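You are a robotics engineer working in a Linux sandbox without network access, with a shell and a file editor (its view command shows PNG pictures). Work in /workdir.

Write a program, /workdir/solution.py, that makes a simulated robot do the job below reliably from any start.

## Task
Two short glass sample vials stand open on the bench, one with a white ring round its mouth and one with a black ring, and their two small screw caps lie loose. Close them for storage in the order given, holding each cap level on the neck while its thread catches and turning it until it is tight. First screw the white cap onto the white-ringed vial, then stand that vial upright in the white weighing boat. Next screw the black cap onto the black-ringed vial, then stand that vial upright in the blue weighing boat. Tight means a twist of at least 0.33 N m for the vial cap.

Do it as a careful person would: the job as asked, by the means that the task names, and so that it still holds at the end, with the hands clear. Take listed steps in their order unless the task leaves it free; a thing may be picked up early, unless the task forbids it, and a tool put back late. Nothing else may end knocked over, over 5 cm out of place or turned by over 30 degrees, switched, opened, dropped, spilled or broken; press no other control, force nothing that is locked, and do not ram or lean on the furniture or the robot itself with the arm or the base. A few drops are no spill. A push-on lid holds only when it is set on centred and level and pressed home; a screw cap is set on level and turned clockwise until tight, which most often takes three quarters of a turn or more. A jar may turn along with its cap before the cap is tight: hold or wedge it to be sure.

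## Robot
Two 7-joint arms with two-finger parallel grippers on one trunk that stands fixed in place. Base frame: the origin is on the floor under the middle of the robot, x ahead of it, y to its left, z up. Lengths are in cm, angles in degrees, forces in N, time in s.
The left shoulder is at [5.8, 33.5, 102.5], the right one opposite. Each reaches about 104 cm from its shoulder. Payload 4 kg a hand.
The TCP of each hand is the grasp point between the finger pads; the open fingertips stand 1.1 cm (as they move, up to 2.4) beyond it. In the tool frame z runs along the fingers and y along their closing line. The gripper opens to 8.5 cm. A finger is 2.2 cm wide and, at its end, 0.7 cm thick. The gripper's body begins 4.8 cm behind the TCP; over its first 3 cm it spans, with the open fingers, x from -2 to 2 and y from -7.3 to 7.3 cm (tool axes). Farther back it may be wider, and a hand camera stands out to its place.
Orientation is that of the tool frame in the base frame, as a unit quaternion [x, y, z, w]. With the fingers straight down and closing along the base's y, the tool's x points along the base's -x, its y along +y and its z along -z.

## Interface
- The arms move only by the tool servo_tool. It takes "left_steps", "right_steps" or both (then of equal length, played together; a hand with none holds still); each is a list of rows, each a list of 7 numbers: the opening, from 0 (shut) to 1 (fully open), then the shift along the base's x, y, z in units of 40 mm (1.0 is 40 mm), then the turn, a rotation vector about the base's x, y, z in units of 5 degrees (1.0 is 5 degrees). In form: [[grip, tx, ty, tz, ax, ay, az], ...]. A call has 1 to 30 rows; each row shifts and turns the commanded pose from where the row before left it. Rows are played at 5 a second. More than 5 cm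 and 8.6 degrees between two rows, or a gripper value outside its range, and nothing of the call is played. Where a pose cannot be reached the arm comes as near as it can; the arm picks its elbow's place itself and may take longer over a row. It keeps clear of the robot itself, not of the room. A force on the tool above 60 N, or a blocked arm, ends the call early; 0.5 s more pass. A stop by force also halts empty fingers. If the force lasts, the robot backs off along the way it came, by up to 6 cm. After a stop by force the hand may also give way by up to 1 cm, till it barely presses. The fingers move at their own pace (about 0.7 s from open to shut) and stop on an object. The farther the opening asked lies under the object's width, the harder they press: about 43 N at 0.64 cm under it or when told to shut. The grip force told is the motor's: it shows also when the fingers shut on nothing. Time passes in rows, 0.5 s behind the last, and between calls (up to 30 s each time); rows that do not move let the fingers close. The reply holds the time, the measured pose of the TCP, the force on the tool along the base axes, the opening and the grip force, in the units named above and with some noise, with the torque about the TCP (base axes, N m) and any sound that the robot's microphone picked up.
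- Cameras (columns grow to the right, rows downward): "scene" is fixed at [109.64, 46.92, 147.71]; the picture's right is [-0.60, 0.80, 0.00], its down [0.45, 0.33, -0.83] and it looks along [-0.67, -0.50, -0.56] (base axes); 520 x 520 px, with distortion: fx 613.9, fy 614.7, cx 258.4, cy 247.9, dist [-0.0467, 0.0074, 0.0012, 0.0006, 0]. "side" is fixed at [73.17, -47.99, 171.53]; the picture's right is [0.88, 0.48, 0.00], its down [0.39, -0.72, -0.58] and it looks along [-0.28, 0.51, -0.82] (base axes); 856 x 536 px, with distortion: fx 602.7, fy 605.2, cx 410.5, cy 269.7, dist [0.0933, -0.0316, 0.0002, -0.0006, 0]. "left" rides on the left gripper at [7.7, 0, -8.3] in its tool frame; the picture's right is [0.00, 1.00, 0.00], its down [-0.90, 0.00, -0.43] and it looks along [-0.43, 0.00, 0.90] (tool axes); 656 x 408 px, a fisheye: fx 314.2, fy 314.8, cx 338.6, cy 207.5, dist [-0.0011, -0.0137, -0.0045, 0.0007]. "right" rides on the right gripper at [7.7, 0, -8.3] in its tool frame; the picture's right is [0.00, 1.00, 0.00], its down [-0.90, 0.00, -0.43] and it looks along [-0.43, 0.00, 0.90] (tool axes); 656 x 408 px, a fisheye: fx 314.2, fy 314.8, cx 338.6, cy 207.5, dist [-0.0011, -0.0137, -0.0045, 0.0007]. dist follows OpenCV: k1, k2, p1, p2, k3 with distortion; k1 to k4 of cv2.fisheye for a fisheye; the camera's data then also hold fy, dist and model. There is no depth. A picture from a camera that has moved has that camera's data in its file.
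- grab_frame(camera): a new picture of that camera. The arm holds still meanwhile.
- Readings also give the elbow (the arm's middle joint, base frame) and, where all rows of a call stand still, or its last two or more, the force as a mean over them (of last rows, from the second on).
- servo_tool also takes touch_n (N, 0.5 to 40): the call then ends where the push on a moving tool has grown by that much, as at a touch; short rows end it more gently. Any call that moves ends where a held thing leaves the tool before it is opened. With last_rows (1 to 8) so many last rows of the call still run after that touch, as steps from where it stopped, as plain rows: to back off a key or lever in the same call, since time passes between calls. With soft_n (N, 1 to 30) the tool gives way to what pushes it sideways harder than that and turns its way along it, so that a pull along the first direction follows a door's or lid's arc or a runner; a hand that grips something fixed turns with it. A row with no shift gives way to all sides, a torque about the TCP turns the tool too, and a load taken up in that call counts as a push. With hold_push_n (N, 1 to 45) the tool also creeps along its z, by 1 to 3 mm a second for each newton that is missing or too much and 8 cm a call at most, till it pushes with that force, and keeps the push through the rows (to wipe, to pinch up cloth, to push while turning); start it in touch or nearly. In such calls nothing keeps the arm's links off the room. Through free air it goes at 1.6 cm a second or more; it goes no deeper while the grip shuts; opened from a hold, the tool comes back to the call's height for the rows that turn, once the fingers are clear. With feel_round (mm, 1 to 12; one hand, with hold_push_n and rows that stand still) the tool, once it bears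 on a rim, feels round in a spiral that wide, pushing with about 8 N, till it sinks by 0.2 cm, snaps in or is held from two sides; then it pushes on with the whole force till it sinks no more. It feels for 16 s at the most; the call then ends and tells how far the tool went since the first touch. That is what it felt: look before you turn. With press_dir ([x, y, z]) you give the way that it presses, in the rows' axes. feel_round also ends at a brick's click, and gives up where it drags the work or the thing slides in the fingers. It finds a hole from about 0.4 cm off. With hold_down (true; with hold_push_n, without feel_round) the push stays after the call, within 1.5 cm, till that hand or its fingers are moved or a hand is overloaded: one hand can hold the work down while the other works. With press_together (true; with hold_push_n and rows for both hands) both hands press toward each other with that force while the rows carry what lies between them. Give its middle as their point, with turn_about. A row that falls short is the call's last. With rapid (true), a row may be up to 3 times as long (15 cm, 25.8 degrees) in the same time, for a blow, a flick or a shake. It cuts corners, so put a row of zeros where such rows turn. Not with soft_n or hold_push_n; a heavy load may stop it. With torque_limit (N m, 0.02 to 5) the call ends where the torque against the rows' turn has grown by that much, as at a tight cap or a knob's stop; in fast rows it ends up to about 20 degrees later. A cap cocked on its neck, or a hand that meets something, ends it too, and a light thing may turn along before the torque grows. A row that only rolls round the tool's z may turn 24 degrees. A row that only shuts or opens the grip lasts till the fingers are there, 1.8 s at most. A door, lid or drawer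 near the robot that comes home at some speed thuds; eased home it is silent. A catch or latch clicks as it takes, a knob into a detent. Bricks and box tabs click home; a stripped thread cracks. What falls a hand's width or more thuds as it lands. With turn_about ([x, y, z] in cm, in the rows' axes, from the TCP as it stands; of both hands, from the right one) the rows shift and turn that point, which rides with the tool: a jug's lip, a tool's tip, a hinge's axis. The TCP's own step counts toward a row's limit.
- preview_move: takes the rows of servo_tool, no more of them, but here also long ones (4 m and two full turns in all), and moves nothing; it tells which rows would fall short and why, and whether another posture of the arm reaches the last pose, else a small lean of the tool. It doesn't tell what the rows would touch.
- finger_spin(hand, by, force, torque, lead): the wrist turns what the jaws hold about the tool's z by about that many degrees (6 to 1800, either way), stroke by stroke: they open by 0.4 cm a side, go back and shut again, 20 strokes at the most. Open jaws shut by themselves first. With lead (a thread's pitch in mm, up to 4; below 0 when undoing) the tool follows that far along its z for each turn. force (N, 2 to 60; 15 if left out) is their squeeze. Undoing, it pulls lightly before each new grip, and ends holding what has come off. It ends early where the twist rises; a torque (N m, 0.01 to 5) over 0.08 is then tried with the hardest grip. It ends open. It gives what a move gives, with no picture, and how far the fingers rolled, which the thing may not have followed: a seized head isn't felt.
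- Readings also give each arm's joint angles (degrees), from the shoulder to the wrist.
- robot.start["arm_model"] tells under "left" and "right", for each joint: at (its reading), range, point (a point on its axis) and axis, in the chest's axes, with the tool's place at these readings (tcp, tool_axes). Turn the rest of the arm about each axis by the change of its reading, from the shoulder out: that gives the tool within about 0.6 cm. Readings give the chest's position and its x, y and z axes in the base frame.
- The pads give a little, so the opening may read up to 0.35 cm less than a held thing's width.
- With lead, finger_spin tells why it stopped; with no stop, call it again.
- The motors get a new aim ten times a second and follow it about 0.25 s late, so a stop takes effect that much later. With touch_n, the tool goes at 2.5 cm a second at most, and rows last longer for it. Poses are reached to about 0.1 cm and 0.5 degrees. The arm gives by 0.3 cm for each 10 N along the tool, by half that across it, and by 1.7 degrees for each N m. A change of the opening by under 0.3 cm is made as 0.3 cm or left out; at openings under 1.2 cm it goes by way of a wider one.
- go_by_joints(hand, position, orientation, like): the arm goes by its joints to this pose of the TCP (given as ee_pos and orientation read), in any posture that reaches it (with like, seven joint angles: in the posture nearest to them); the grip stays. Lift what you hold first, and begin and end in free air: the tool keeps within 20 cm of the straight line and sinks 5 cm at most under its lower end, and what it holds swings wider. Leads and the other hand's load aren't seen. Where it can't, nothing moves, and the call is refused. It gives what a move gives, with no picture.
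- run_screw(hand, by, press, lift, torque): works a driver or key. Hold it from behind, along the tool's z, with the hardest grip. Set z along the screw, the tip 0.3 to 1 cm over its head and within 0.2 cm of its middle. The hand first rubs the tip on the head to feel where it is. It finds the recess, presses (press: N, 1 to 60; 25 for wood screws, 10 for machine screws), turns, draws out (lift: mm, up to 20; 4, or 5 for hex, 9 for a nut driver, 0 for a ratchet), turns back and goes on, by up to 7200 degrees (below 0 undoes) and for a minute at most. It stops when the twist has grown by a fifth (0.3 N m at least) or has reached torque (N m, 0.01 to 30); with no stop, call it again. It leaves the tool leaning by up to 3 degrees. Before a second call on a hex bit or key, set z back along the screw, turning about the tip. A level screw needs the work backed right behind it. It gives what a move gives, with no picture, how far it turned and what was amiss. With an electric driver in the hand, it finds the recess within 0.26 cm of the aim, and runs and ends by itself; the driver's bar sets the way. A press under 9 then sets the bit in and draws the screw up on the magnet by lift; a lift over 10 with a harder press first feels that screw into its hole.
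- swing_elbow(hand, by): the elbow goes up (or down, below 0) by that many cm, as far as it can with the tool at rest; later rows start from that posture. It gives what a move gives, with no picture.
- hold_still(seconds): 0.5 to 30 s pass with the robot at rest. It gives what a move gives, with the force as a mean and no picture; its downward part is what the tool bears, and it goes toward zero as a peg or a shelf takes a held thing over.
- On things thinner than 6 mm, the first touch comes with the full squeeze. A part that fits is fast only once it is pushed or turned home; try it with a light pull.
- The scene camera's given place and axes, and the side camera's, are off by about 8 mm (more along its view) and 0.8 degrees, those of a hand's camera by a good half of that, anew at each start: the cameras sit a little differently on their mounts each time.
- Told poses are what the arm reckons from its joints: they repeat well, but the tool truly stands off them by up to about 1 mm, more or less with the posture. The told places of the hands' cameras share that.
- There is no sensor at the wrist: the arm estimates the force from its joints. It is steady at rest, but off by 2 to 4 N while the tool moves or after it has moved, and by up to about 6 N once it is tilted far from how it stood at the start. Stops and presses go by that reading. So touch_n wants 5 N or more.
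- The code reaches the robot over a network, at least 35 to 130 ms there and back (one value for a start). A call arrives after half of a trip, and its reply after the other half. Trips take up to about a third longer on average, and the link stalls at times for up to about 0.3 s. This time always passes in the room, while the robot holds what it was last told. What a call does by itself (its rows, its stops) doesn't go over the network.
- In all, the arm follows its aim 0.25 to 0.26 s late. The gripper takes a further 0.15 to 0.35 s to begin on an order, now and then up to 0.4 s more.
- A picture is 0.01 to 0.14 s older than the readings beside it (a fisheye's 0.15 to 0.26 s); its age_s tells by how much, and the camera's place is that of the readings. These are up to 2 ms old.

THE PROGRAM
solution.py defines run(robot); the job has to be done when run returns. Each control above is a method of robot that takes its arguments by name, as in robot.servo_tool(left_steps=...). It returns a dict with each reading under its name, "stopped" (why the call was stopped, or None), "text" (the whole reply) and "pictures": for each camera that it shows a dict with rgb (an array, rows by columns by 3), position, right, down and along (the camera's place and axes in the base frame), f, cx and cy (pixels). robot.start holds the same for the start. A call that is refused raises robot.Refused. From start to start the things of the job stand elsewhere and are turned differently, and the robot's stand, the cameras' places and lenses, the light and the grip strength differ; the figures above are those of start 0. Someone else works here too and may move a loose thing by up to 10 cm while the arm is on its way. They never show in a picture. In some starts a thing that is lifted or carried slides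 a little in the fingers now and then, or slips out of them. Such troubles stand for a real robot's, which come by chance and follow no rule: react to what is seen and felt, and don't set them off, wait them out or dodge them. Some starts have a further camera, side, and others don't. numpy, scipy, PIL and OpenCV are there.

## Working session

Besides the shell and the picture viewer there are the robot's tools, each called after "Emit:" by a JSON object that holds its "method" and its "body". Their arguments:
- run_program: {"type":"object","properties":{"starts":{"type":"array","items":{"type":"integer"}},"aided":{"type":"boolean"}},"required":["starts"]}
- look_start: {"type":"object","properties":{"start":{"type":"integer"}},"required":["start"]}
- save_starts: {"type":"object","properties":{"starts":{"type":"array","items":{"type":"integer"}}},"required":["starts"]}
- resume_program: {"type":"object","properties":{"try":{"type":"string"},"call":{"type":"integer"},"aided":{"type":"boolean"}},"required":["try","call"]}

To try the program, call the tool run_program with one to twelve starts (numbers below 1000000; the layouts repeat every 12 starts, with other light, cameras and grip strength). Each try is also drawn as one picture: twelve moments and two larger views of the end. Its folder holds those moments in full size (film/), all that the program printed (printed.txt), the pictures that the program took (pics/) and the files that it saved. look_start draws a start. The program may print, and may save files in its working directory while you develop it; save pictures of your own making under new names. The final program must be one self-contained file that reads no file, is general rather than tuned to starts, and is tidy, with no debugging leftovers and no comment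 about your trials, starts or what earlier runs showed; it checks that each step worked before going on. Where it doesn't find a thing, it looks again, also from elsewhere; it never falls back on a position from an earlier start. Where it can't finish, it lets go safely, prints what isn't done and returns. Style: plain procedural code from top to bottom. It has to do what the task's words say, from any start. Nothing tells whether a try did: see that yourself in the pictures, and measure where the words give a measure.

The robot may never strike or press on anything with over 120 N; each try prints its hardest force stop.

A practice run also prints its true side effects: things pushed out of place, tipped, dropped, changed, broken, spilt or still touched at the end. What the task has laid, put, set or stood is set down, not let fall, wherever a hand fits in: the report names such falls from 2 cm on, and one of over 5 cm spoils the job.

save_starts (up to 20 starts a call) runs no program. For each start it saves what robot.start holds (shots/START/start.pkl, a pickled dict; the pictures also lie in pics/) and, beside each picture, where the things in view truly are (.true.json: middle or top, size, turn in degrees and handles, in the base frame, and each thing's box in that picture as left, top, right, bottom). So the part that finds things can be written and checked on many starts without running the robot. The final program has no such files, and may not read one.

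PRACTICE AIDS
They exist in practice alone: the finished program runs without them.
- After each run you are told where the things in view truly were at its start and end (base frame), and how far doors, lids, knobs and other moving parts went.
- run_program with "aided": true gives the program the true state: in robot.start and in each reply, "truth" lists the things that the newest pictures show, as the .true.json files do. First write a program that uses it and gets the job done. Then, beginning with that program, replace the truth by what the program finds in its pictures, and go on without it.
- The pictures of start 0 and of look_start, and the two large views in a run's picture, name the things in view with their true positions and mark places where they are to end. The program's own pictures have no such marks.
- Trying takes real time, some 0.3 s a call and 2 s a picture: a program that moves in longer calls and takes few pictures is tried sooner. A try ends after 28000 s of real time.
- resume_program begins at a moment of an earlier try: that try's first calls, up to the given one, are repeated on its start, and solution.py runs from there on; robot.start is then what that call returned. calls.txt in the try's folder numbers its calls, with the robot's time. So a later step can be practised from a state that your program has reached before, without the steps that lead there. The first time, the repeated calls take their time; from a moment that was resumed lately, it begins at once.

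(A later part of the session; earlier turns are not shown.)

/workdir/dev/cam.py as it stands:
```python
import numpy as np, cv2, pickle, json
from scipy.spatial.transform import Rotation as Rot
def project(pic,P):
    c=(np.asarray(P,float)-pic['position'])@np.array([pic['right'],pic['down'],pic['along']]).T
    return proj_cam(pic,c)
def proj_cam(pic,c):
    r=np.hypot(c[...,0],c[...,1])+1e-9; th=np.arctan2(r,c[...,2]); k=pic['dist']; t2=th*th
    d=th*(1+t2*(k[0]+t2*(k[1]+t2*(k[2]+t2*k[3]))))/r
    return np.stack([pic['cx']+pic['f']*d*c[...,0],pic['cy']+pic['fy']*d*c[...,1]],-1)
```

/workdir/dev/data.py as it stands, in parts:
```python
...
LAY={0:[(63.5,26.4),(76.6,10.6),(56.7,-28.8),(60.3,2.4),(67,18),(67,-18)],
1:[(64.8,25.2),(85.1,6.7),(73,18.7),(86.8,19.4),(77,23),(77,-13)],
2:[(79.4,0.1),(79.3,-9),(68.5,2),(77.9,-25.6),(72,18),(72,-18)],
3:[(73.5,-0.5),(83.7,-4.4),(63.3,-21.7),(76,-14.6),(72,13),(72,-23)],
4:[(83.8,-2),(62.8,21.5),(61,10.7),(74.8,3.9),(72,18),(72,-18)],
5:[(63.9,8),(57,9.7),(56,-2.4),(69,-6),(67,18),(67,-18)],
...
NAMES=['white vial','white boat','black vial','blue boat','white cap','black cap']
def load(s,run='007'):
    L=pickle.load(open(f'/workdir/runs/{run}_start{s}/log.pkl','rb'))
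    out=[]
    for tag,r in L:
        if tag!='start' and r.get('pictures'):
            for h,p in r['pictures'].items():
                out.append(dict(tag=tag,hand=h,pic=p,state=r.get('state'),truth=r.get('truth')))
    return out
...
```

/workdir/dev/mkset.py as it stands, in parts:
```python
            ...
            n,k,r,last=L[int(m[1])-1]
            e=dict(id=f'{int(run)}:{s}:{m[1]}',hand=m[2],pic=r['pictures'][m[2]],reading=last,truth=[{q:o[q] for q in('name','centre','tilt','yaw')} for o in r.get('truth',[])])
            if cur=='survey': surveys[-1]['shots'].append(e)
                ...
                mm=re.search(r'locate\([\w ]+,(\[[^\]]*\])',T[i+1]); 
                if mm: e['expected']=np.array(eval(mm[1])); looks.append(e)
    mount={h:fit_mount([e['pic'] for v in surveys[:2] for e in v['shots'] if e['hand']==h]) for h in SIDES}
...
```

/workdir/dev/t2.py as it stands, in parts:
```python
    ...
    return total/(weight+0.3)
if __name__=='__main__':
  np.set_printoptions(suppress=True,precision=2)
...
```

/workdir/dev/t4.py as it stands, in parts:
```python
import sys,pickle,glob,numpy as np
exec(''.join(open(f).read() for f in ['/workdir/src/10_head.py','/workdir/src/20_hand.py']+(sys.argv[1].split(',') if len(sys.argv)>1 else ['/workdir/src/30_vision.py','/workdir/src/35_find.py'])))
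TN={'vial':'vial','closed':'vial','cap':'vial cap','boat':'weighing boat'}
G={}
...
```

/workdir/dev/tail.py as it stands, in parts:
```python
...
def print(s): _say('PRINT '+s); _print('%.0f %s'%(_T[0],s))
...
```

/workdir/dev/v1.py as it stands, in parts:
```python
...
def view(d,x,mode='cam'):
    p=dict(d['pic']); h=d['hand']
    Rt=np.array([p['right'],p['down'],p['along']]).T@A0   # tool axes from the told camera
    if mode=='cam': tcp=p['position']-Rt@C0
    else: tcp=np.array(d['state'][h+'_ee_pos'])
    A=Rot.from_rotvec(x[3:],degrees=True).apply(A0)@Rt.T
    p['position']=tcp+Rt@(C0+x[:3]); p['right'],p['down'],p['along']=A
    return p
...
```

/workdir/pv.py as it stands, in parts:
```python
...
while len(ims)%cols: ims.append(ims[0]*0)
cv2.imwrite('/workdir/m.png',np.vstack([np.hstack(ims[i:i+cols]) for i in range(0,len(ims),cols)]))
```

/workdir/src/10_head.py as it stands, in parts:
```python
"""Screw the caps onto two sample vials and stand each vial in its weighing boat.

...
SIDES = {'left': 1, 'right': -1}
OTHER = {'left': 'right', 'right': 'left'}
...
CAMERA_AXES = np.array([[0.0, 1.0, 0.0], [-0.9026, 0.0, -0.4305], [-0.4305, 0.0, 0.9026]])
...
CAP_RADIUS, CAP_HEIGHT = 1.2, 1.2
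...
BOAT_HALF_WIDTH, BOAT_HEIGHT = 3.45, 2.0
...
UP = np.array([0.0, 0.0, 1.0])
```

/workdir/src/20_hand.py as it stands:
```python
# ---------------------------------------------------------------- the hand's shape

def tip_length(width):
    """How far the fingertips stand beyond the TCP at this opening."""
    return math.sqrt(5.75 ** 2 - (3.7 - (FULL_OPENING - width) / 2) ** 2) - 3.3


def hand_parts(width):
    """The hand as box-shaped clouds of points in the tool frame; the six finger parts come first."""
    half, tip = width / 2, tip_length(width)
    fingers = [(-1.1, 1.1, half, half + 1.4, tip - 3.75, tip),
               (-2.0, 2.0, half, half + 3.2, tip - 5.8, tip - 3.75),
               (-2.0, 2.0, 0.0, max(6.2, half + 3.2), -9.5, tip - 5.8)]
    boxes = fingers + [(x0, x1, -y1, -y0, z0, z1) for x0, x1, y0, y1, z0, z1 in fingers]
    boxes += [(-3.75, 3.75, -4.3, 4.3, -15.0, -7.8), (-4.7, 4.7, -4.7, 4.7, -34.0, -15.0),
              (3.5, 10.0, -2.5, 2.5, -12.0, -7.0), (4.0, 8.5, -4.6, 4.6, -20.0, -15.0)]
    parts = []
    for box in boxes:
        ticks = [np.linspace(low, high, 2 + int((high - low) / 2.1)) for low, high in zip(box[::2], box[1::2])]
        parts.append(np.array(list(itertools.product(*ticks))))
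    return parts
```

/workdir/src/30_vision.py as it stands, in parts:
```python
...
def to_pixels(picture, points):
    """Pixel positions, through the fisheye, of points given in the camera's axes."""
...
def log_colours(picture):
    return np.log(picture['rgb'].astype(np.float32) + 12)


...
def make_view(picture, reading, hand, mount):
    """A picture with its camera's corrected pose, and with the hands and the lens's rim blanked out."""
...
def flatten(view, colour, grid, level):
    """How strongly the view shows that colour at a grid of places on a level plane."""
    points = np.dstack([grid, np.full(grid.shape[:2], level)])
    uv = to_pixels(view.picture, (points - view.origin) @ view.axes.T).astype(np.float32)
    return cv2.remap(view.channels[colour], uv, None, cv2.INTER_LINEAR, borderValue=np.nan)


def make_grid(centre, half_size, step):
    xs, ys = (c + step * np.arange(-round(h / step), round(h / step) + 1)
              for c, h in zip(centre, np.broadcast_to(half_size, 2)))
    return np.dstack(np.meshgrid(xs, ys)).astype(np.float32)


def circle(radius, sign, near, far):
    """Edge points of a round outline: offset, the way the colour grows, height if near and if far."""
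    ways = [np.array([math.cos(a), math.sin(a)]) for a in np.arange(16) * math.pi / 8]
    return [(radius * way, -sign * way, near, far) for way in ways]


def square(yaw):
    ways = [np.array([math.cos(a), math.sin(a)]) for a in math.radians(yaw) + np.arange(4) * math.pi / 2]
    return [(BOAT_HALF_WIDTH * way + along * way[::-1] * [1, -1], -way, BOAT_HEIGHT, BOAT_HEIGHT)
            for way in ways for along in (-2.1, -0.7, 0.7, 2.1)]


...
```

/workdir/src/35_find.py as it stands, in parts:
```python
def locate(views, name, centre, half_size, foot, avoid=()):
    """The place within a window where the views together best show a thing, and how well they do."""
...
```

```bash
cd /workdir && sed -i "s/for o in r.get('truth',\[\])\])/for o in r.get('truth',[]) if 'tilt' in o])/" dev/mkset.py && python3 dev/mkset.py 8 9; time python3 dev/t4.py
```

```text
0 6 3; 2 10 5; 12 13 5; 13 28 8; 14 30 9; 15 22 7; 16 18 6; 17 10 4; 18 2 3; 19 28 8; 20 12 4; 21 15 6; 22 30 6; 23 23 6; black cap     top far      n 13 err med 0.16 max 0.28 (9:15:220)  score min 0.265 (9:13:212) med 0.367  false max 0.199
black cap     top mid      n 13 err med 0.10 max 0.24 (9:13:214)  score min 0.189 (9:13:214) med 0.324  false max 0.156
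black cap     top near     n 13 err med 0.08 max 0.14 (9:22:207)  score min 0.213 (9:23:157) med 0.236  false max 0.149
black closed  top far      n  4 err med 0.14 max 0.22 (9:23:295)  score min 0.228 (9:19:343) med 0.273  false max 0.191
black closed  top mid      n  4 err med 0.12 max 0.18 (9:13:358)  score min 0.198 (9:19:345) med 0.244  false max 0.164
black vial    held         n  6 err med 0.08 max 0.12 (9:19:251)  score min 0.251 (9:22:166) med 0.269  false max 0.196
black vial    held+holder  n  6 err med 1.62 max 2.16 (9:19:260)  score min 0.082 (9:13:264) med 0.126  false max 0.194
black vial    side far     n  6 err med 0.41 max 0.57 (9:13:258)  score min 0.097 (9:14:285) med 0.141  false max 0.119
black vial    side mid     n  6 err med 0.34 max 0.46 (9:13:260)  score min 0.118 (9:19:256) med 0.147  false max 0.155
black vial    top far      n  2 err med 0.06 max 0.10 (9:14:211)  score min 0.324 (9:13:184) med 0.380  false max 0.152
black vial    top mid      n  2 err med 0.03 max 0.04 (9:14:213)  score min 0.295 (9:13:186) med 0.365  false max 0.167
blue boat     held         n  4 err med 0.15 max 0.23 (9:23:303)  score min 0.232 (9:23:303) med 0.273  false max 0.114
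white boat    held         n  9 err med 0.16 max 0.23 (9:21:225)  score min 0.194 (9:21:225) med 0.284  false max 0.194
white cap     top far      n 19 err med 0.09 max 0.16 (9:13:16)  score min 0.303 (9:21:70) med 0.373  false max 0.281
white cap     top mid      n 19 err med 0.09 max 0.14 (9:14:46)  score min 0.320 (9:21:72) med 0.369  false max 0.242
white cap     top near     n 16 err med 0.08 max 0.11 (9:14:51)  score min 0.226 (9:14:83) med 0.309  false max 0.312
white closed  top far      n 10 err med 0.07 max 1.67 (9:21:218)  score min 0.179 (9:21:218) med 0.329  false max 0.199
white closed  top mid      n 10 err med 0.31 max 1.77 (9:21:220)  score min 0.091 (9:16:182) med 0.234  false max 0.150
white vial    held         n 13 err med 0.19 max 0.29 (9:21:81)  score min 0.104 (9:14:87) med 0.139  false max 0.105
white vial    held+holder  n 12 err med 0.17 max 2.28 (9:19:96)  score min 0.040 (9:12:36) med 0.147  false max 0.110
white vial    side far     n 12 err med 0.34 max 0.50 (9:13:62)  score min 0.169 (9:12:30) med 0.217  false max 0.140
white vial    side mid     n 12 err med 0.23 max 0.47 (9:13:64)  score min 0.167 (9:13:64) med 0.196  false max 0.109
white vial    top far      n  8 err med 0.07 max 0.13 (9:14:16)  score min 0.140 (9:19:16) med 0.257  false max 0.160
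white vial    top mid      n  8 err med 0.07 max 0.16 (9:19:18)  score min 0.069 (9:19:18) med 0.210  false max 0.141/workdir/dev/t4.py:13: RuntimeWarning: invalid value encountered in arccos
  Rt=Rotation.from_quat(rd[h+'_orientation']); tilt=np.degrees(np.arccos(-Rt.apply(UP)[2]))

real	0m8.950s
user	0m8.781s
sys	0m0.230s
```

```bash
cd /workdir && cat > dev/show.py <<'E'
import sys,pickle,glob,numpy as np
exec(''.join(open(f).read() for f in ['/workdir/src/10_head.py','/workdir/src/20_hand.py','/workdir/src/30_vision.py']))
TN={'vial':'vial','closed':'vial','cap':'vial cap','boat':'weighing boat'}
def items(pat='L*'):
  for f in sorted(glob.glob(f'/workdir/set/{pat}.pkl')):
    D=pickle.load(open(f,'rb'))
    for e in D['looks']:
        n=e['name']; kind=n.split()[1]; h=e['hand']; rd=e['reading']
        c=[o for o in e['truth'] if o['name']==TN[kind] and o['tilt']<8 and o['centre'][2]<89.6]
        if not c: continue
        o=min(c,key=lambda o:np.linalg.norm(o['centre'][:2]-e['expected'])); c=np.array(o['centre'][:2])
        if np.linalg.norm(c-e['expected'])>2: continue
        Rt=Rotation.from_quat(rd[h+'_orientation']); tilt=np.degrees(np.arccos(min(1,-Rt.apply(UP)[2])))
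        dist=np.linalg.norm(np.array(rd[h+'_ee_pos'])-o['centre'])
        ctx='held' if rd[h+'_width']<3 else 'side' if tilt>60 else 'top'
        ctx+='+holder' if rd[OTHER[h]+'_width']<3 and ctx=='held' else ''
        if ctx in('side','top'): ctx+=' far' if dist>8.3 else ' mid' if dist>4 else ' near'
        e.update(c=c,ctx=ctx,mount=D['mount'][h],foot=86.0+(o['centre'][2]-89.0 if kind=='closed' else 0))
        yield e
if __name__=='__main__':
  ims=[]; N=int(sys.argv[1]); want=sys.argv[2:]; cnt={}
  for e in items():
    k=e['name']+':'+e['ctx']
    if k not in want or cnt.get(k,0)>=N: continue
    cnt[k]=cnt.get(k,0)+1
    v=make_view(e['pic'],e['reading'],e['hand'],e['mount'])
    P=lambda p:to_pixels(e['pic'],(np.array(p)-v.origin)@v.axes.T)
    u=P([*e['c'],e['foot']+3.8]).astype(int); r=52
    im=cv2.copyMakeBorder(e['pic']['rgb'][...,::-1],r,r,r,r,0)[u[1]:u[1]+2*r,u[0]:u[0]+2*r]
    im=(255*(im/255.)**0.7).astype(np.uint8); im=cv2.resize(im,None,fx=3,fy=3,interpolation=cv2.INTER_CUBIC)
    for rad,z in ((1.2,5.03),(1.35,0),(1.35,4.0)):
        for a in np.arange(12)*np.pi/6:
            q=(P([e['c'][0]+rad*np.cos(a),e['c'][1]+rad*np.sin(a),e['foot']+z])-u+r+.5)*3
            cv2.circle(im,tuple(q.astype(int).tolist()),1,(0,0,255) if z>5 else (0,255,0),-1)
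    cv2.putText(im,e['id'],(3,14),0,0.5,(0,255,255),1); ims.append((want.index(k),im))
  ims=[i for _,i in sorted(ims,key=lambda x:x[0])]
  while len(ims)%6: ims.append(ims[0]*0)
  cv2.imwrite('/workdir/m.png',np.vstack([np.hstack(ims[i:i+6]) for i in range(0,len(ims),6)]))
E
python3 dev/show.py 6 "black vial:held+holder" "white vial:held+holder" "black vial:side mid" "white vial:side mid"
```

```text
(no output)
```

View /workdir/m.png

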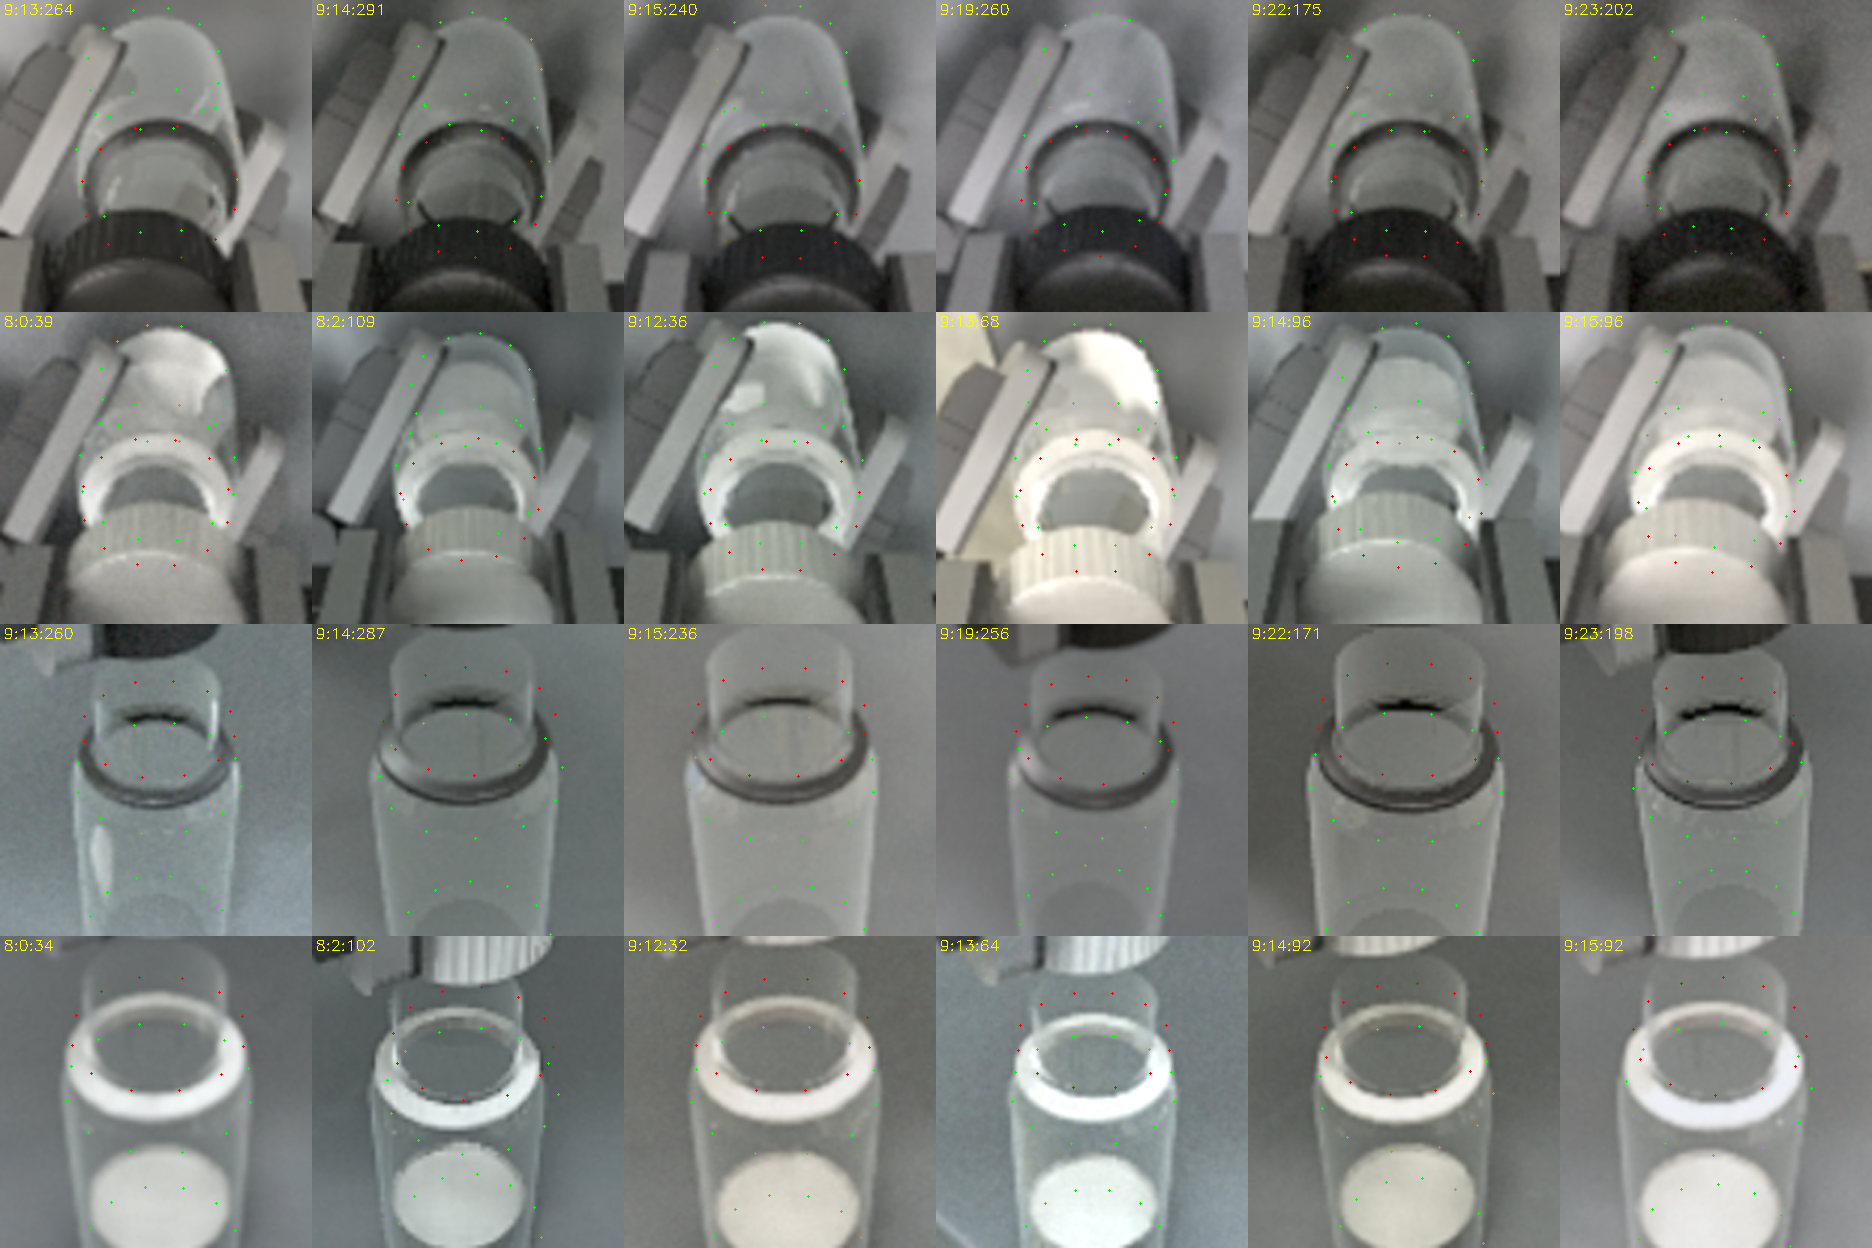

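```bash
cd /workdir && python3 dev/show.py 6 "white closed:top mid" "white closed:top far" "white vial:top mid" "black closed:top mid" "black vial:top mid"
```

```text
(no output)
```

View /workdir/m.png

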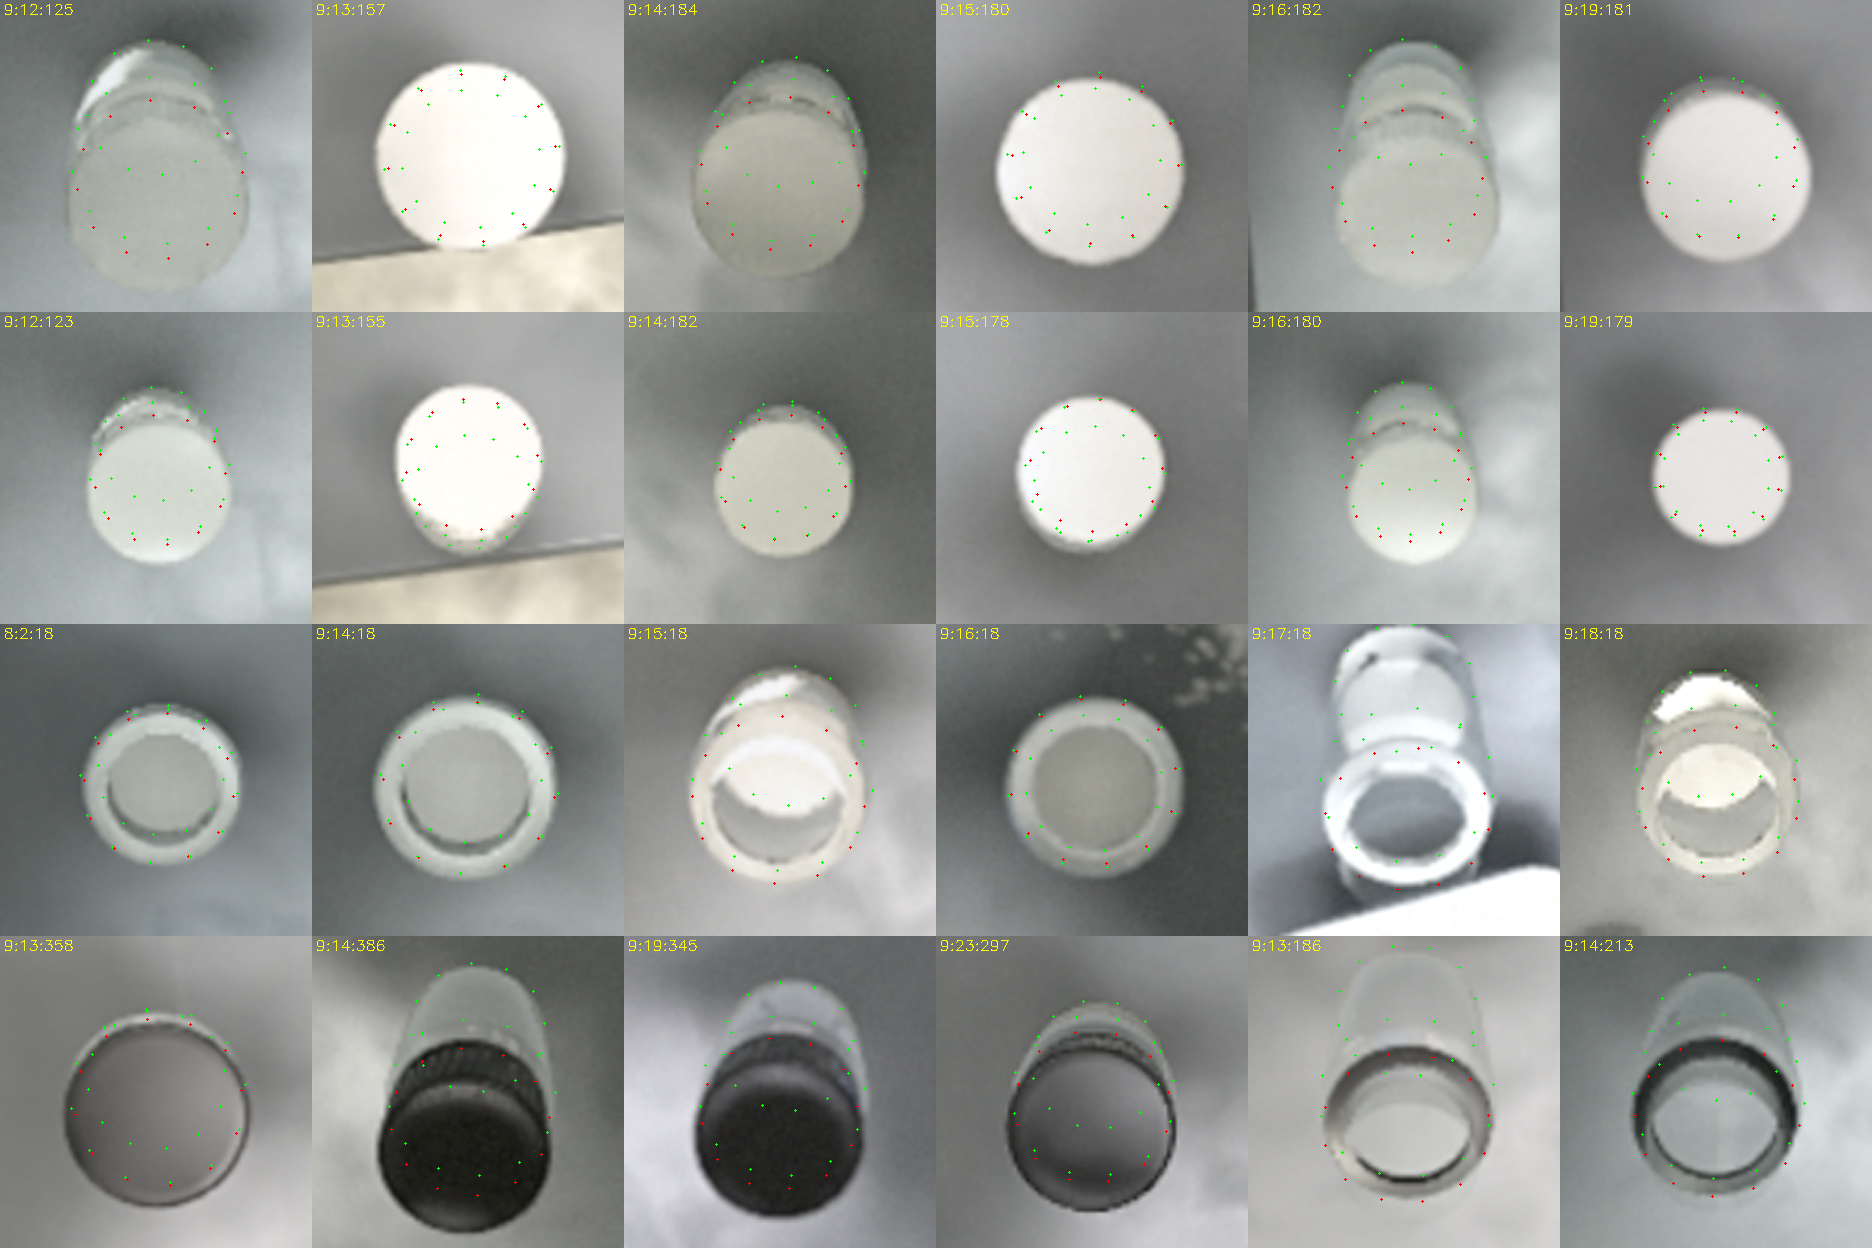

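```bash
cd /workdir && cat > dev/exp.py <<'E'
import sys,pickle,glob,numpy as np
sys.path.insert(0,'/workdir/dev')
from data import LAY,NAMES
exec(''.join(open(f).read() for f in ['/workdir/src/10_head.py','/workdir/src/20_hand.py','/workdir/src/30_vision.py','/workdir/src/35_find.py']))
from show import items
PR=dict(alpha=-1.,beta=0.,expo=.75,eps=.01,warm=0.,inner=.95,outer=1.2,low=4.67,high=5.03,blur=.6,ctop=6.3,crad=1.2,cin=.05,cbot=4.67,minseen=.6,brad=3.45,wside=0,wbase=0)
def make_view(picture, reading, hand, mount, bench=86.0):
    tool = np.array([picture['right'], picture['down'], picture['along']]).T @ CAMERA_AXES
    origin = np.array(reading[hand + '_ee_pos']) + tool @ mount[0]
    axes = mount[1] @ tool.T
    rows, columns = np.indices(picture['rgb'].shape[:2])
    hidden = (np.hypot(columns - picture['cx'], rows - picture['cy']) > 0.98 * picture['f']).astype(np.uint8)
    for name in SIDES:
        w=reading[name + '_width']; parts = hand_parts(w)
        if name==hand:
            parts=parts[:6]
            if w<3: parts.append(np.array([(*o,z) for o,*_ in circle(w/2,1,0,0) for z in (tip_length(w)-1,tip_length(w)+.2)]))
        for part in parts:
            points = Rotation.from_quat(reading[name + '_orientation']).apply(part) + reading[name + '_ee_pos']
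            if name!=hand: points=points[points[:,2]>bench+6]
            points = (points - origin) @ axes.T
            if np.sum(points[:, 2] > 1) > 2:
                outline = cv2.convexHull(to_pixels(picture, points[points[:, 2] > 1]).astype(np.int32))
                cv2.fillConvexPoly(hidden, outline, 1)
    v=SimpleNamespace(picture=picture, origin=origin, axes=axes, hidden=cv2.dilate(hidden, np.ones((5, 5), np.uint8)) > 0)
    return v
def chan(v,colour):
    colours = cv2.GaussianBlur(log_colours(v.picture), (0, 0), PR['blur'])
    colours[v.hidden]=np.nan
    red, green, blue = cv2.split(colours)
    v.channels={colour:(red+green+blue)/3+PR['warm']*(red-blue)+(red-blue)/3 if colour=='white' else -(red + green + blue) / 3 if colour=='black' else blue-red}
    return v
def outlines(name):
    colour, kind = name.split()
    if kind == 'boat':
        global BOAT_HALF_WIDTH; BOAT_HALF_WIDTH=PR['brad']
        return [square(yaw) for yaw in range(0, 90, 10)]
    if kind == 'vial':
        return [circle(PR['outer'], 1, PR['low'], PR['high']) + circle(PR['inner'], -1, PR['high'], PR['low'])]
    top, bottom = (CAP_HEIGHT, 0.0) if kind == 'cap' else (PR['ctop'], PR['cbot'])
    if colour == 'white':
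        return [circle(PR['crad'], 1, top, top)+(circle(1.35,1,0,None) if kind=='closed' and PR['wbase'] else [])]
    return [circle(PR['crad'], 1, bottom, top) + circle(PR['crad'] - PR['cin'], -1, top, None)]
def match(view, name, grid, foot):
    step = float(grid[0, 1, 0] - grid[0, 0, 0])
    shapes = outlines(name)
    level = shapes[0][0][3]
    margin = round((5.0 if 'boat' in name else 3.0) / step)
    wide = make_grid(grid.mean(axis=(0, 1)), (np.array(grid.shape[1::-1]) // 2 + margin) * step, step)
    image = cv2.GaussianBlur(flatten(view, name.split()[0], wide, foot + level), (5, 5), 0.8)
    drop = view.origin[2] - foot - level
    pixel = max(drop / view.picture['f'], step)
    slope = np.dstack(np.gradient(image, step / pixel)[::-1])
    slope /= (np.sum(slope**2,axis=2,keepdims=True)+PR['eps']**2)**(PR['expo']/2)
    parallax = ((grid - view.origin[:2]) / drop).astype(np.float32)
    cells = (grid - wide[0, 0]) / step
    scores, shares = [], []
    for edges in shapes:
        total, seen, count = 0.0, 0.0, 0.0
        for offset, way, near, far in edges:
            is_far = parallax @ offset.astype(np.float32) > 0
            wanted = ~is_far if far is None else 1.0
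            rise = np.where(is_far, np.float32((far or near) - level), np.float32(near - level))
            where = cells + (offset.astype(np.float32) + rise[..., None] * parallax) / step
            g = cv2.remap(slope, where, None, cv2.INTER_LINEAR, borderValue=(np.nan,) * 2)
            e=g@ way.astype(np.float32); t=g@(way[::-1]*[1,-1]).astype(np.float32)
            visible = np.isfinite(e) * wanted
            total = total + np.nan_to_num(e*e*np.where(e>0,np.float32(1),np.float32(PR['alpha']))-PR['beta']*t*t) * wanted
            seen, count = seen + visible, count + wanted
        scores.append(total / np.maximum(seen, PR['minseen'] * count))
        shares.append(seen / count)
    return np.max(scores, axis=0), np.mean(shares, axis=0)
LK=None
def looks(sel=''):
    global LK
    if LK is None:
        LK=list(items())
        for e in LK: e['v']=make_view(e['pic'],e['reading'],e['hand'],e['mount'])
    return [e for e in LK if sel in e['name']+':'+e['ctx']]
def evl(sel='',wide=True):
    G={}
    for e in looks(sel):
        n=e['name']; c=e['c']; v=chan(e['v'],n.split()[0])
        p,s=locate([v],n,c+[.31,-.2],1.5,e['foot'])
        others=[np.array(q['centre'][:2]) for q in e['truth'] if q['name']!='weighing boat' and 'boat' not in n]+[c]
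        s2=locate([v],n,c,11,e['foot'],others)[1] if wide else 0
        v.channels=None
        ray=c-v.origin[:2]; ray/=np.linalg.norm(ray)
        G.setdefault((n,e['ctx']),[]).append((np.linalg.norm(p-c),s,s2,(p-c)@ray,e['id']))
    return G
def table(G):
  for k,v in sorted(G.items()):
    a=np.array([x[:4] for x in v]); w=int(np.argmin(a[:,1])); b=int(np.argmax(a[:,0]))
    print('%-12s %-11s n%2d err %.2f/%.2f ray%+.2f (%s) score %.2f/%.2f (%s) false %.2f ratio %.2f'%(*k,len(v),np.median(a[:,0]),a[:,0].max(),np.median(a[:,3]),v[b][4],a[w,1],np.median(a[:,1]),v[w][4],a[:,2].max(),(a[:,1]/(a[:,2]+1e-6)).min()))
def brief(G):
    out=[]
    for n in sorted({k[0] for k in G}):
        a=np.array([x[:4] for k,v in G.items() if k[0]==n for x in v])
        out.append('%s e%.2f/%d r%.2f g%.2f'%(n[0]+n[1]+n.split()[1][:2],np.mean(np.minimum(a[:,0],.5)),(a[:,0]>.5).sum(),(a[:,1]/(a[:,2]+1e-6)).min(),np.sort(a[:,1])[0]/(a[:,2].max()+1e-6)))
    return ' | '.join(out)
E
cat > /tmp/a.py <<'E'
import sys; sys.path.insert(0,'/workdir/dev')
from exp import *
for lo,hi,i,o in [(4.67,5.03,.95,1.2),(4.55,4.8,.95,1.2),(4.5,4.7,.95,1.2),(4.6,4.7,.92,1.22),(4.5,4.8,.92,1.22),(4.55,4.75,.92,1.25),(4.55,4.75,.88,1.22),(4.4,4.7,.92,1.22)]:
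    PR.update(low=lo,high=hi,inner=i,outer=o)
    G=evl(' vial',False); print(lo,hi,i,o,' '.join('%s%s %.2f%+.2f/%.2f'%(k[0][0],k[1][:1]+k[1][-1],np.mean([min(x[0],.6) for x in v]),np.median([x[3] for x in v]),np.mean([x[1] for x in v])) for k,v in sorted(G.items())))
E
time python3 /tmp/a.py
```

```text
4.67 5.03 0.95 1.2 bhd 0.08+0.04/0.35 bhr 0.10+0.07/0.30 bsr 0.46-0.45/0.13 bsd 0.39-0.36/0.14 btr 0.06+0.03/0.38 btd 0.03-0.00/0.37 whd 0.36-0.41/0.13 whr 0.30+0.14/0.19 wsr 0.31-0.31/0.20 wsd 0.25-0.20/0.19 wtr 0.08+0.04/0.26 wtd 0.10+0.04/0.20
4.55 4.8 0.95 1.2 bhd 0.11+0.09/0.40 bhr 0.10+0.06/0.34 bsr 0.19-0.17/0.19 bsd 0.16-0.13/0.20 btr 0.10+0.08/0.39 btd 0.07+0.06/0.40 whd 0.32+0.19/0.14 whr 0.30+0.07/0.17 wsr 0.14-0.09/0.26 wsd 0.15-0.08/0.26 wtr 0.10+0.08/0.26 wtd 0.11+0.11/0.20
4.5 4.7 0.95 1.2 bhd 0.13+0.12/0.42 bhr 0.12+0.08/0.36 bsr 0.12-0.08/0.21 bsd 0.10-0.07/0.22 btr 0.11+0.09/0.39 btd 0.11+0.10/0.41 whd 0.34+0.19/0.13 whr 0.30+0.11/0.17 wsr 0.13+0.01/0.26 wsd 0.12+0.00/0.28 wtr 0.11+0.08/0.25 wtd 0.13+0.13/0.21
4.6 4.7 0.92 1.22 bhd 0.11+0.09/0.42 bhr 0.09+0.05/0.35 bsr 0.17-0.15/0.20 bsd 0.15-0.12/0.22 btr 0.11+0.09/0.40 btd 0.08+0.08/0.41 whd 0.32+0.25/0.14 whr 0.28+0.08/0.18 wsr 0.12-0.03/0.27 wsd 0.12-0.04/0.29 wtr 0.11+0.09/0.27 wtd 0.14+0.12/0.22
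4.5 4.8 0.92 1.22 bhd 0.13+0.12/0.34 bhr 0.18+0.16/0.29 bsr 0.14-0.09/0.14 bsd 0.13-0.06/0.15 btr 0.11+0.09/0.38 btd 0.11+0.10/0.37 whd 0.36+0.22/0.15 whr 0.35+0.22/0.21 wsr 0.14-0.08/0.24 wsd 0.14-0.06/0.24 wtr 0.12+0.09/0.27 wtd 0.13+0.11/0.23
4.55 4.75 0.92 1.25 bhd 0.14+0.12/0.35 bhr 0.18+0.17/0.28 bsr 0.15-0.13/0.17 bsd 0.13-0.09/0.17 btr 0.11+0.09/0.37 btd 0.10+0.09/0.37 whd 0.32+0.26/0.16 whr 0.36+0.20/0.20 wsr 0.13-0.06/0.26 wsd 0.13-0.06/0.26 wtr 0.12+0.09/0.27 wtd 0.13+0.11/0.23
4.55 4.75 0.88 1.22 bhd 0.11+0.09/0.35 bhr 0.14+0.12/0.29 bsr 0.15-0.12/0.17 bsd 0.11-0.08/0.18 btr 0.14+0.13/0.37 btd 0.12+0.11/0.37 whd 0.29+0.18/0.17 whr 0.32+0.17/0.21 wsr 0.14-0.07/0.28 wsd 0.15-0.08/0.29 wtr 0.12+0.11/0.27 wtd 0.14+0.15/0.22
4.4 4.7 0.92 1.22 bhd 0.18+0.18/0.35 bhr 0.23+0.22/0.30 bsr 0.09+0.03/0.15 bsd 0.13+0.08/0.15 btr 0.14+0.13/0.39 btd 0.14+0.14/0.38 whd 0.34+0.25/0.15 whr 0.39+0.27/0.21 wsr 0.14+0.05/0.25 wsd 0.12+0.03/0.25 wtr 0.13+0.12/0.27 wtd 0.15+0.16/0.23
real	0m9.133s
user	0m9.098s
sys	0m0.191s
```

```bash
cd /workdir && cat > /tmp/a.py <<'E'
import sys; sys.path.insert(0,'/workdir/dev')
from exp import *
PR.update(low=4.6,high=4.75,inner=.93,outer=1.21)
G={}
for e in looks():
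    n=e['name']; c=e['c']; v=chan(e['v'],n.split()[0])
    p,s=locate([v],n,c,.3,e['foot']); z=e['foot']+outlines(n)[0][0][3]
    P=lambda q:to_pixels(e['pic'],(np.array([*q,z])-v.origin)@v.axes.T)
    Rt=Rotation.from_quat(e['reading'][e['hand']+'_orientation']); fw=-Rt.apply([1,0,0])[:2]; fw/=np.linalg.norm(fw)
    G.setdefault((n,e['ctx']),[]).append([*(P(p)-P(c)),(p-c)@fw,(p-c)@[-fw[1],fw[0]],P(c)[1],np.linalg.norm(v.origin-[*c,z])])
for k,v in sorted(G.items()):
    v=np.array(v); print('%-12s %-11s n%2d du %+.1f dv %+.1f (sd %.1f %.1f) back %+.2f side %+.2f (sd %.2f %.2f) v %.0f dist %.0f'%(*k,len(v),*np.median(v[:,:2],0),*v[:,:2].std(0),*np.median(v[:,2:4],0),*v[:,2:4].std(0),*np.median(v[:,4:],0)))
E
time python3 /tmp/a.py
```

```text
black cap    top far     n13 du +0.1 dv +2.3 (sd 1.1 1.0) back +0.15 side +0.01 (sd 0.06 0.07) v 196 dist 19
black cap    top mid     n13 du +0.0 dv +2.1 (sd 0.7 0.9) back +0.12 side +0.00 (sd 0.05 0.04) v 226 dist 16
black cap    top near    n13 du +0.5 dv +1.2 (sd 1.0 0.9) back +0.06 side +0.02 (sd 0.04 0.04) v 276 dist 12
black closed top far     n 4 du -0.3 dv +2.2 (sd 0.6 1.3) back +0.12 side -0.02 (sd 0.07 0.03) v 204 dist 17
black closed top mid     n 4 du -0.3 dv +2.1 (sd 0.9 1.8) back +0.09 side -0.02 (sd 0.07 0.04) v 241 dist 13
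black vial   held        n 6 du +0.2 dv +1.6 (sd 0.8 0.8) back +0.09 side +0.01 (sd 0.04 0.04) v 232 dist 15
black vial   held+holder n 6 du +0.7 dv +0.5 (sd 0.9 0.9) back +0.03 side +0.03 (sd 0.05 0.04) v 232 dist 15
black vial   side far    n 6 du -0.6 dv +2.0 (sd 1.2 0.7) back +0.18 side -0.04 (sd 0.07 0.06) v 156 dist 17
black vial   side mid    n 6 du -0.1 dv +2.2 (sd 0.7 1.0) back +0.15 side -0.01 (sd 0.07 0.03) v 178 dist 14
black vial   top far     n 2 du -0.6 dv +1.4 (sd 0.8 0.4) back +0.08 side -0.03 (sd 0.02 0.05) v 193 dist 17
black vial   top mid     n 2 du -0.6 dv +1.3 (sd 0.9 0.1) back +0.06 side -0.03 (sd 0.00 0.04) v 231 dist 14
blue boat    held        n 4 du -0.0 dv -1.1 (sd 1.7 1.4) back -0.06 side -0.00 (sd 0.08 0.09) v 252 dist 16
white boat   held        n 9 du +1.0 dv +0.0 (sd 2.8 0.8) back +0.00 side +0.06 (sd 0.04 0.14) v 260 dist 16
white cap    top far     n19 du -0.1 dv +1.0 (sd 0.9 0.8) back +0.07 side -0.01 (sd 0.05 0.06) v 193 dist 19
white cap    top mid     n19 du +0.0 dv +1.0 (sd 1.1 0.6) back +0.06 side +0.00 (sd 0.03 0.05) v 221 dist 15
white cap    top near    n16 du +1.2 dv +0.9 (sd 1.4 0.6) back +0.04 side +0.05 (sd 0.02 0.05) v 271 dist 12
white closed top far     n10 du -0.3 dv +1.2 (sd 1.3 1.1) back +0.06 side -0.02 (sd 0.05 0.07) v 202 dist 16
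white closed top mid     n10 du -0.5 dv +0.8 (sd 2.1 1.3) back +0.03 side -0.02 (sd 0.05 0.08) v 243 dist 12
white vial   held        n13 du -1.1 dv +4.3 (sd 0.8 5.8) back +0.24 side -0.05 (sd 0.32 0.04) v 226 dist 15
white vial   held+holder n12 du -1.8 dv +1.9 (sd 1.4 1.1) back +0.11 side -0.09 (sd 0.06 0.07) v 226 dist 15
white vial   side far    n12 du -0.1 dv +0.8 (sd 1.7 1.1) back +0.08 side -0.01 (sd 0.10 0.10) v 162 dist 18
white vial   side mid    n12 du +0.1 dv +1.0 (sd 2.2 1.5) back +0.07 side +0.00 (sd 0.10 0.10) v 191 dist 14
white vial   top far     n 8 du -0.3 dv +1.5 (sd 0.9 1.2) back +0.08 side -0.02 (sd 0.07 0.05) v 195 dist 17
white vial   top mid     n 8 du +0.6 dv +2.5 (sd 1.1 1.0) back +0.11 side +0.03 (sd 0.05 0.05) v 229 dist 14
real	0m4.221s
user	0m3.777s
sys	0m0.502s
```

```bash
cd /workdir && cat > /tmp/a.py <<'E'
import sys; sys.path.insert(0,'/workdir/dev')
from exp import *
PR.update(low=4.6,high=4.75,inner=.93,outer=1.21)
for kw in [{},dict(alpha=0,beta=.5),dict(alpha=.3,beta=.65),dict(alpha=.6,beta=.8),dict(alpha=1,beta=1),dict(alpha=.3,beta=.65,expo=.9),dict(alpha=.3,beta=1.3),dict(alpha=.3,beta=.65,warm=1),dict(alpha=.3,beta=.65,warm=2),dict(alpha=0,beta=.5,warm=1),dict(alpha=0,beta=1,warm=1,expo=.9),dict(alpha=0,beta=1,warm=1,expo=.9,eps=.02),dict(alpha=0,beta=1,warm=1,expo=.9,eps=.005)]:
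    old=dict(PR); PR.update(kw); print(kw); print('   ',brief(evl())); PR.update(old)
E
time python3 /tmp/a.py
```

```text
{}
    blca e0.12/0 r1.60 g0.97 | blcl e0.13/0 r1.49 g1.08 | blvi e0.13/0 r1.51 g0.90 | blbo e0.13/0 r2.40 g1.81 | whbo e0.13/0 r1.27 g1.13 | whca e0.08/0 r1.14 g0.73 | whcl e0.19/4 r1.00 g0.64 | whvi e0.18/2 r0.59 g0.38
{'alpha': 0, 'beta': 0.5}
    blca e0.12/0 r1.66 g1.17 | blcl e0.12/0 r1.66 g1.61 | blvi e0.13/0 r1.55 g0.79 | blbo e0.13/0 r2.30 g1.88 | whbo e0.12/0 r1.39 g1.18 | whca e0.08/0 r1.14 g0.73 | whcl e0.18/3 r0.95 g0.59 | whvi e0.20/7 r0.55 g0.32
{'alpha': 0.3, 'beta': 0.65}
    blca e0.11/0 r1.67 g0.82 | blcl e0.11/0 r1.76 g1.64 | blvi e0.13/0 r1.58 g0.79 | blbo e0.13/0 r2.23 g1.90 | whbo e0.12/0 r1.42 g1.18 | whca e0.08/0 r1.14 g0.73 | whcl e0.18/3 r0.93 g0.58 | whvi e0.21/9 r0.63 g0.38
{'alpha': 0.6, 'beta': 0.8}
    blca e0.11/0 r1.67 g1.04 | blcl e0.11/0 r1.83 g1.67 | blvi e0.13/0 r1.61 g0.79 | blbo e0.13/0 r2.16 g1.92 | whbo e0.12/0 r1.38 g1.11 | whca e0.08/0 r1.15 g0.73 | whcl e0.17/3 r0.85 g0.57 | whvi e0.22/12 r0.45 g0.29
{'alpha': 1, 'beta': 1}
    blca e0.12/0 r1.67 g0.98 | blcl e0.11/0 r2.02 g1.72 | blvi e0.13/0 r1.34 g0.63 | blbo e0.13/0 r2.08 g1.95 | whbo e0.19/1 r0.89 g0.67 | whca e0.08/0 r1.15 g0.73 | whcl e0.14/2 r0.55 g0.37 | whvi e0.25/16 r0.56 g0.34
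{'alpha': 0.3, 'beta': 0.65, 'expo': 0.9}
    blca e0.14/0 r1.85 g0.65 | blcl e0.12/0 r1.62 g1.46 | blvi e0.13/0 r1.93 g1.13 | blbo e0.12/0 r2.23 g1.98 | whbo e0.12/0 r1.30 g1.01 | whca e0.08/0 r1.22 g0.90 | whcl e0.14/1 r0.81 g0.59 | whvi e0.19/8 r0.69 g0.46
{'alpha': 0.3, 'beta': 1.3}
    blca e0.12/0 r1.81 g0.82 | blcl e0.12/0 r1.91 g1.82 | blvi e0.13/0 r1.67 g0.80 | blbo e0.13/0 r2.24 g2.03 | whbo e0.12/0 r1.49 g1.22 | whca e0.08/0 r1.15 g0.70 | whcl e0.16/2 r0.91 g0.50 | whvi e0.20/8 r0.34 g0.16
{'alpha': 0.3, 'beta': 0.65, 'warm': 1}
    blca e0.11/0 r1.67 g0.82 | blcl e0.11/0 r1.76 g1.64 | blvi e0.13/0 r1.58 g0.79 | blbo e0.13/0 r2.23 g1.90 | whbo e0.12/0 r1.24 g1.00 | whca e0.08/0 r1.15 g0.75 | whcl e0.18/3 r0.92 g0.61 | whvi e0.20/9 r0.61 g0.38
{'alpha': 0.3, 'beta': 0.65, 'warm': 2}
    blca e0.11/0 r1.67 g0.82 | blcl e0.11/0 r1.76 g1.64 | blvi e0.13/0 r1.58 g0.79 | blbo e0.13/0 r2.23 g1.90 | whbo e0.14/0 r1.15 g0.90 | whca e0.08/0 r1.16 g0.80 | whcl e0.10/1 r0.91 g0.72 | whvi e0.19/8 r0.55 g0.36
{'alpha': 0, 'beta': 0.5, 'warm': 1}
    blca e0.12/0 r1.66 g1.17 | blcl e0.12/0 r1.66 g1.61 | blvi e0.13/0 r1.55 g0.79 | blbo e0.13/0 r2.30 g1.88 | whbo e0.12/0 r1.25 g1.04 | whca e0.08/0 r1.15 g0.76 | whcl e0.19/4 r0.94 g0.62 | whvi e0.19/7 r0.52 g0.33
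{'alpha': 0, 'beta': 1, 'warm': 1, 'expo': 0.9}
    blca e0.14/1 r1.87 g0.52 | blcl e0.13/0 r1.65 g1.43 | blvi e0.13/0 r2.04 g1.10 | blbo e0.13/0 r2.43 g2.04 | whbo e0.13/0 r1.53 g1.20 | whca e0.08/0 r1.17 g0.90 | whcl e0.10/0 r1.46 g0.83 | whvi e0.18/3 r0.46 g0.27
{'alpha': 0, 'beta': 1, 'warm': 1, 'expo': 0.9, 'eps': 0.02}
    blca e0.14/1 r2.01 g0.47 | blcl e0.13/0 r1.88 g1.63 | blvi e0.13/0 r1.69 g1.16 | blbo e0.13/0 r2.37 g2.15 | whbo e0.13/0 r1.28 g1.12 | whca e0.08/0 r1.26 g0.92 | whcl e0.10/0 r1.04 g0.78 | whvi e0.18/3 r0.55 g0.34
{'alpha': 0, 'beta': 1, 'warm': 1, 'expo': 0.9, 'eps': 0.005}
    blca e0.14/1 r1.43 g0.54 | blcl e0.13/0 r1.49 g1.28 | blvi e0.13/0 r1.95 g1.05 | blbo e0.13/0 r2.28 g1.94 | whbo e0.13/0 r1.35 g1.17 | whca e0.08/0 r1.14 g0.89 | whcl e0.10/0 r1.22 g0.86 | whvi e0.18/3 r0.35 g0.20
real	1m47.694s
user	1m46.618s
sys	0m0.224s
```

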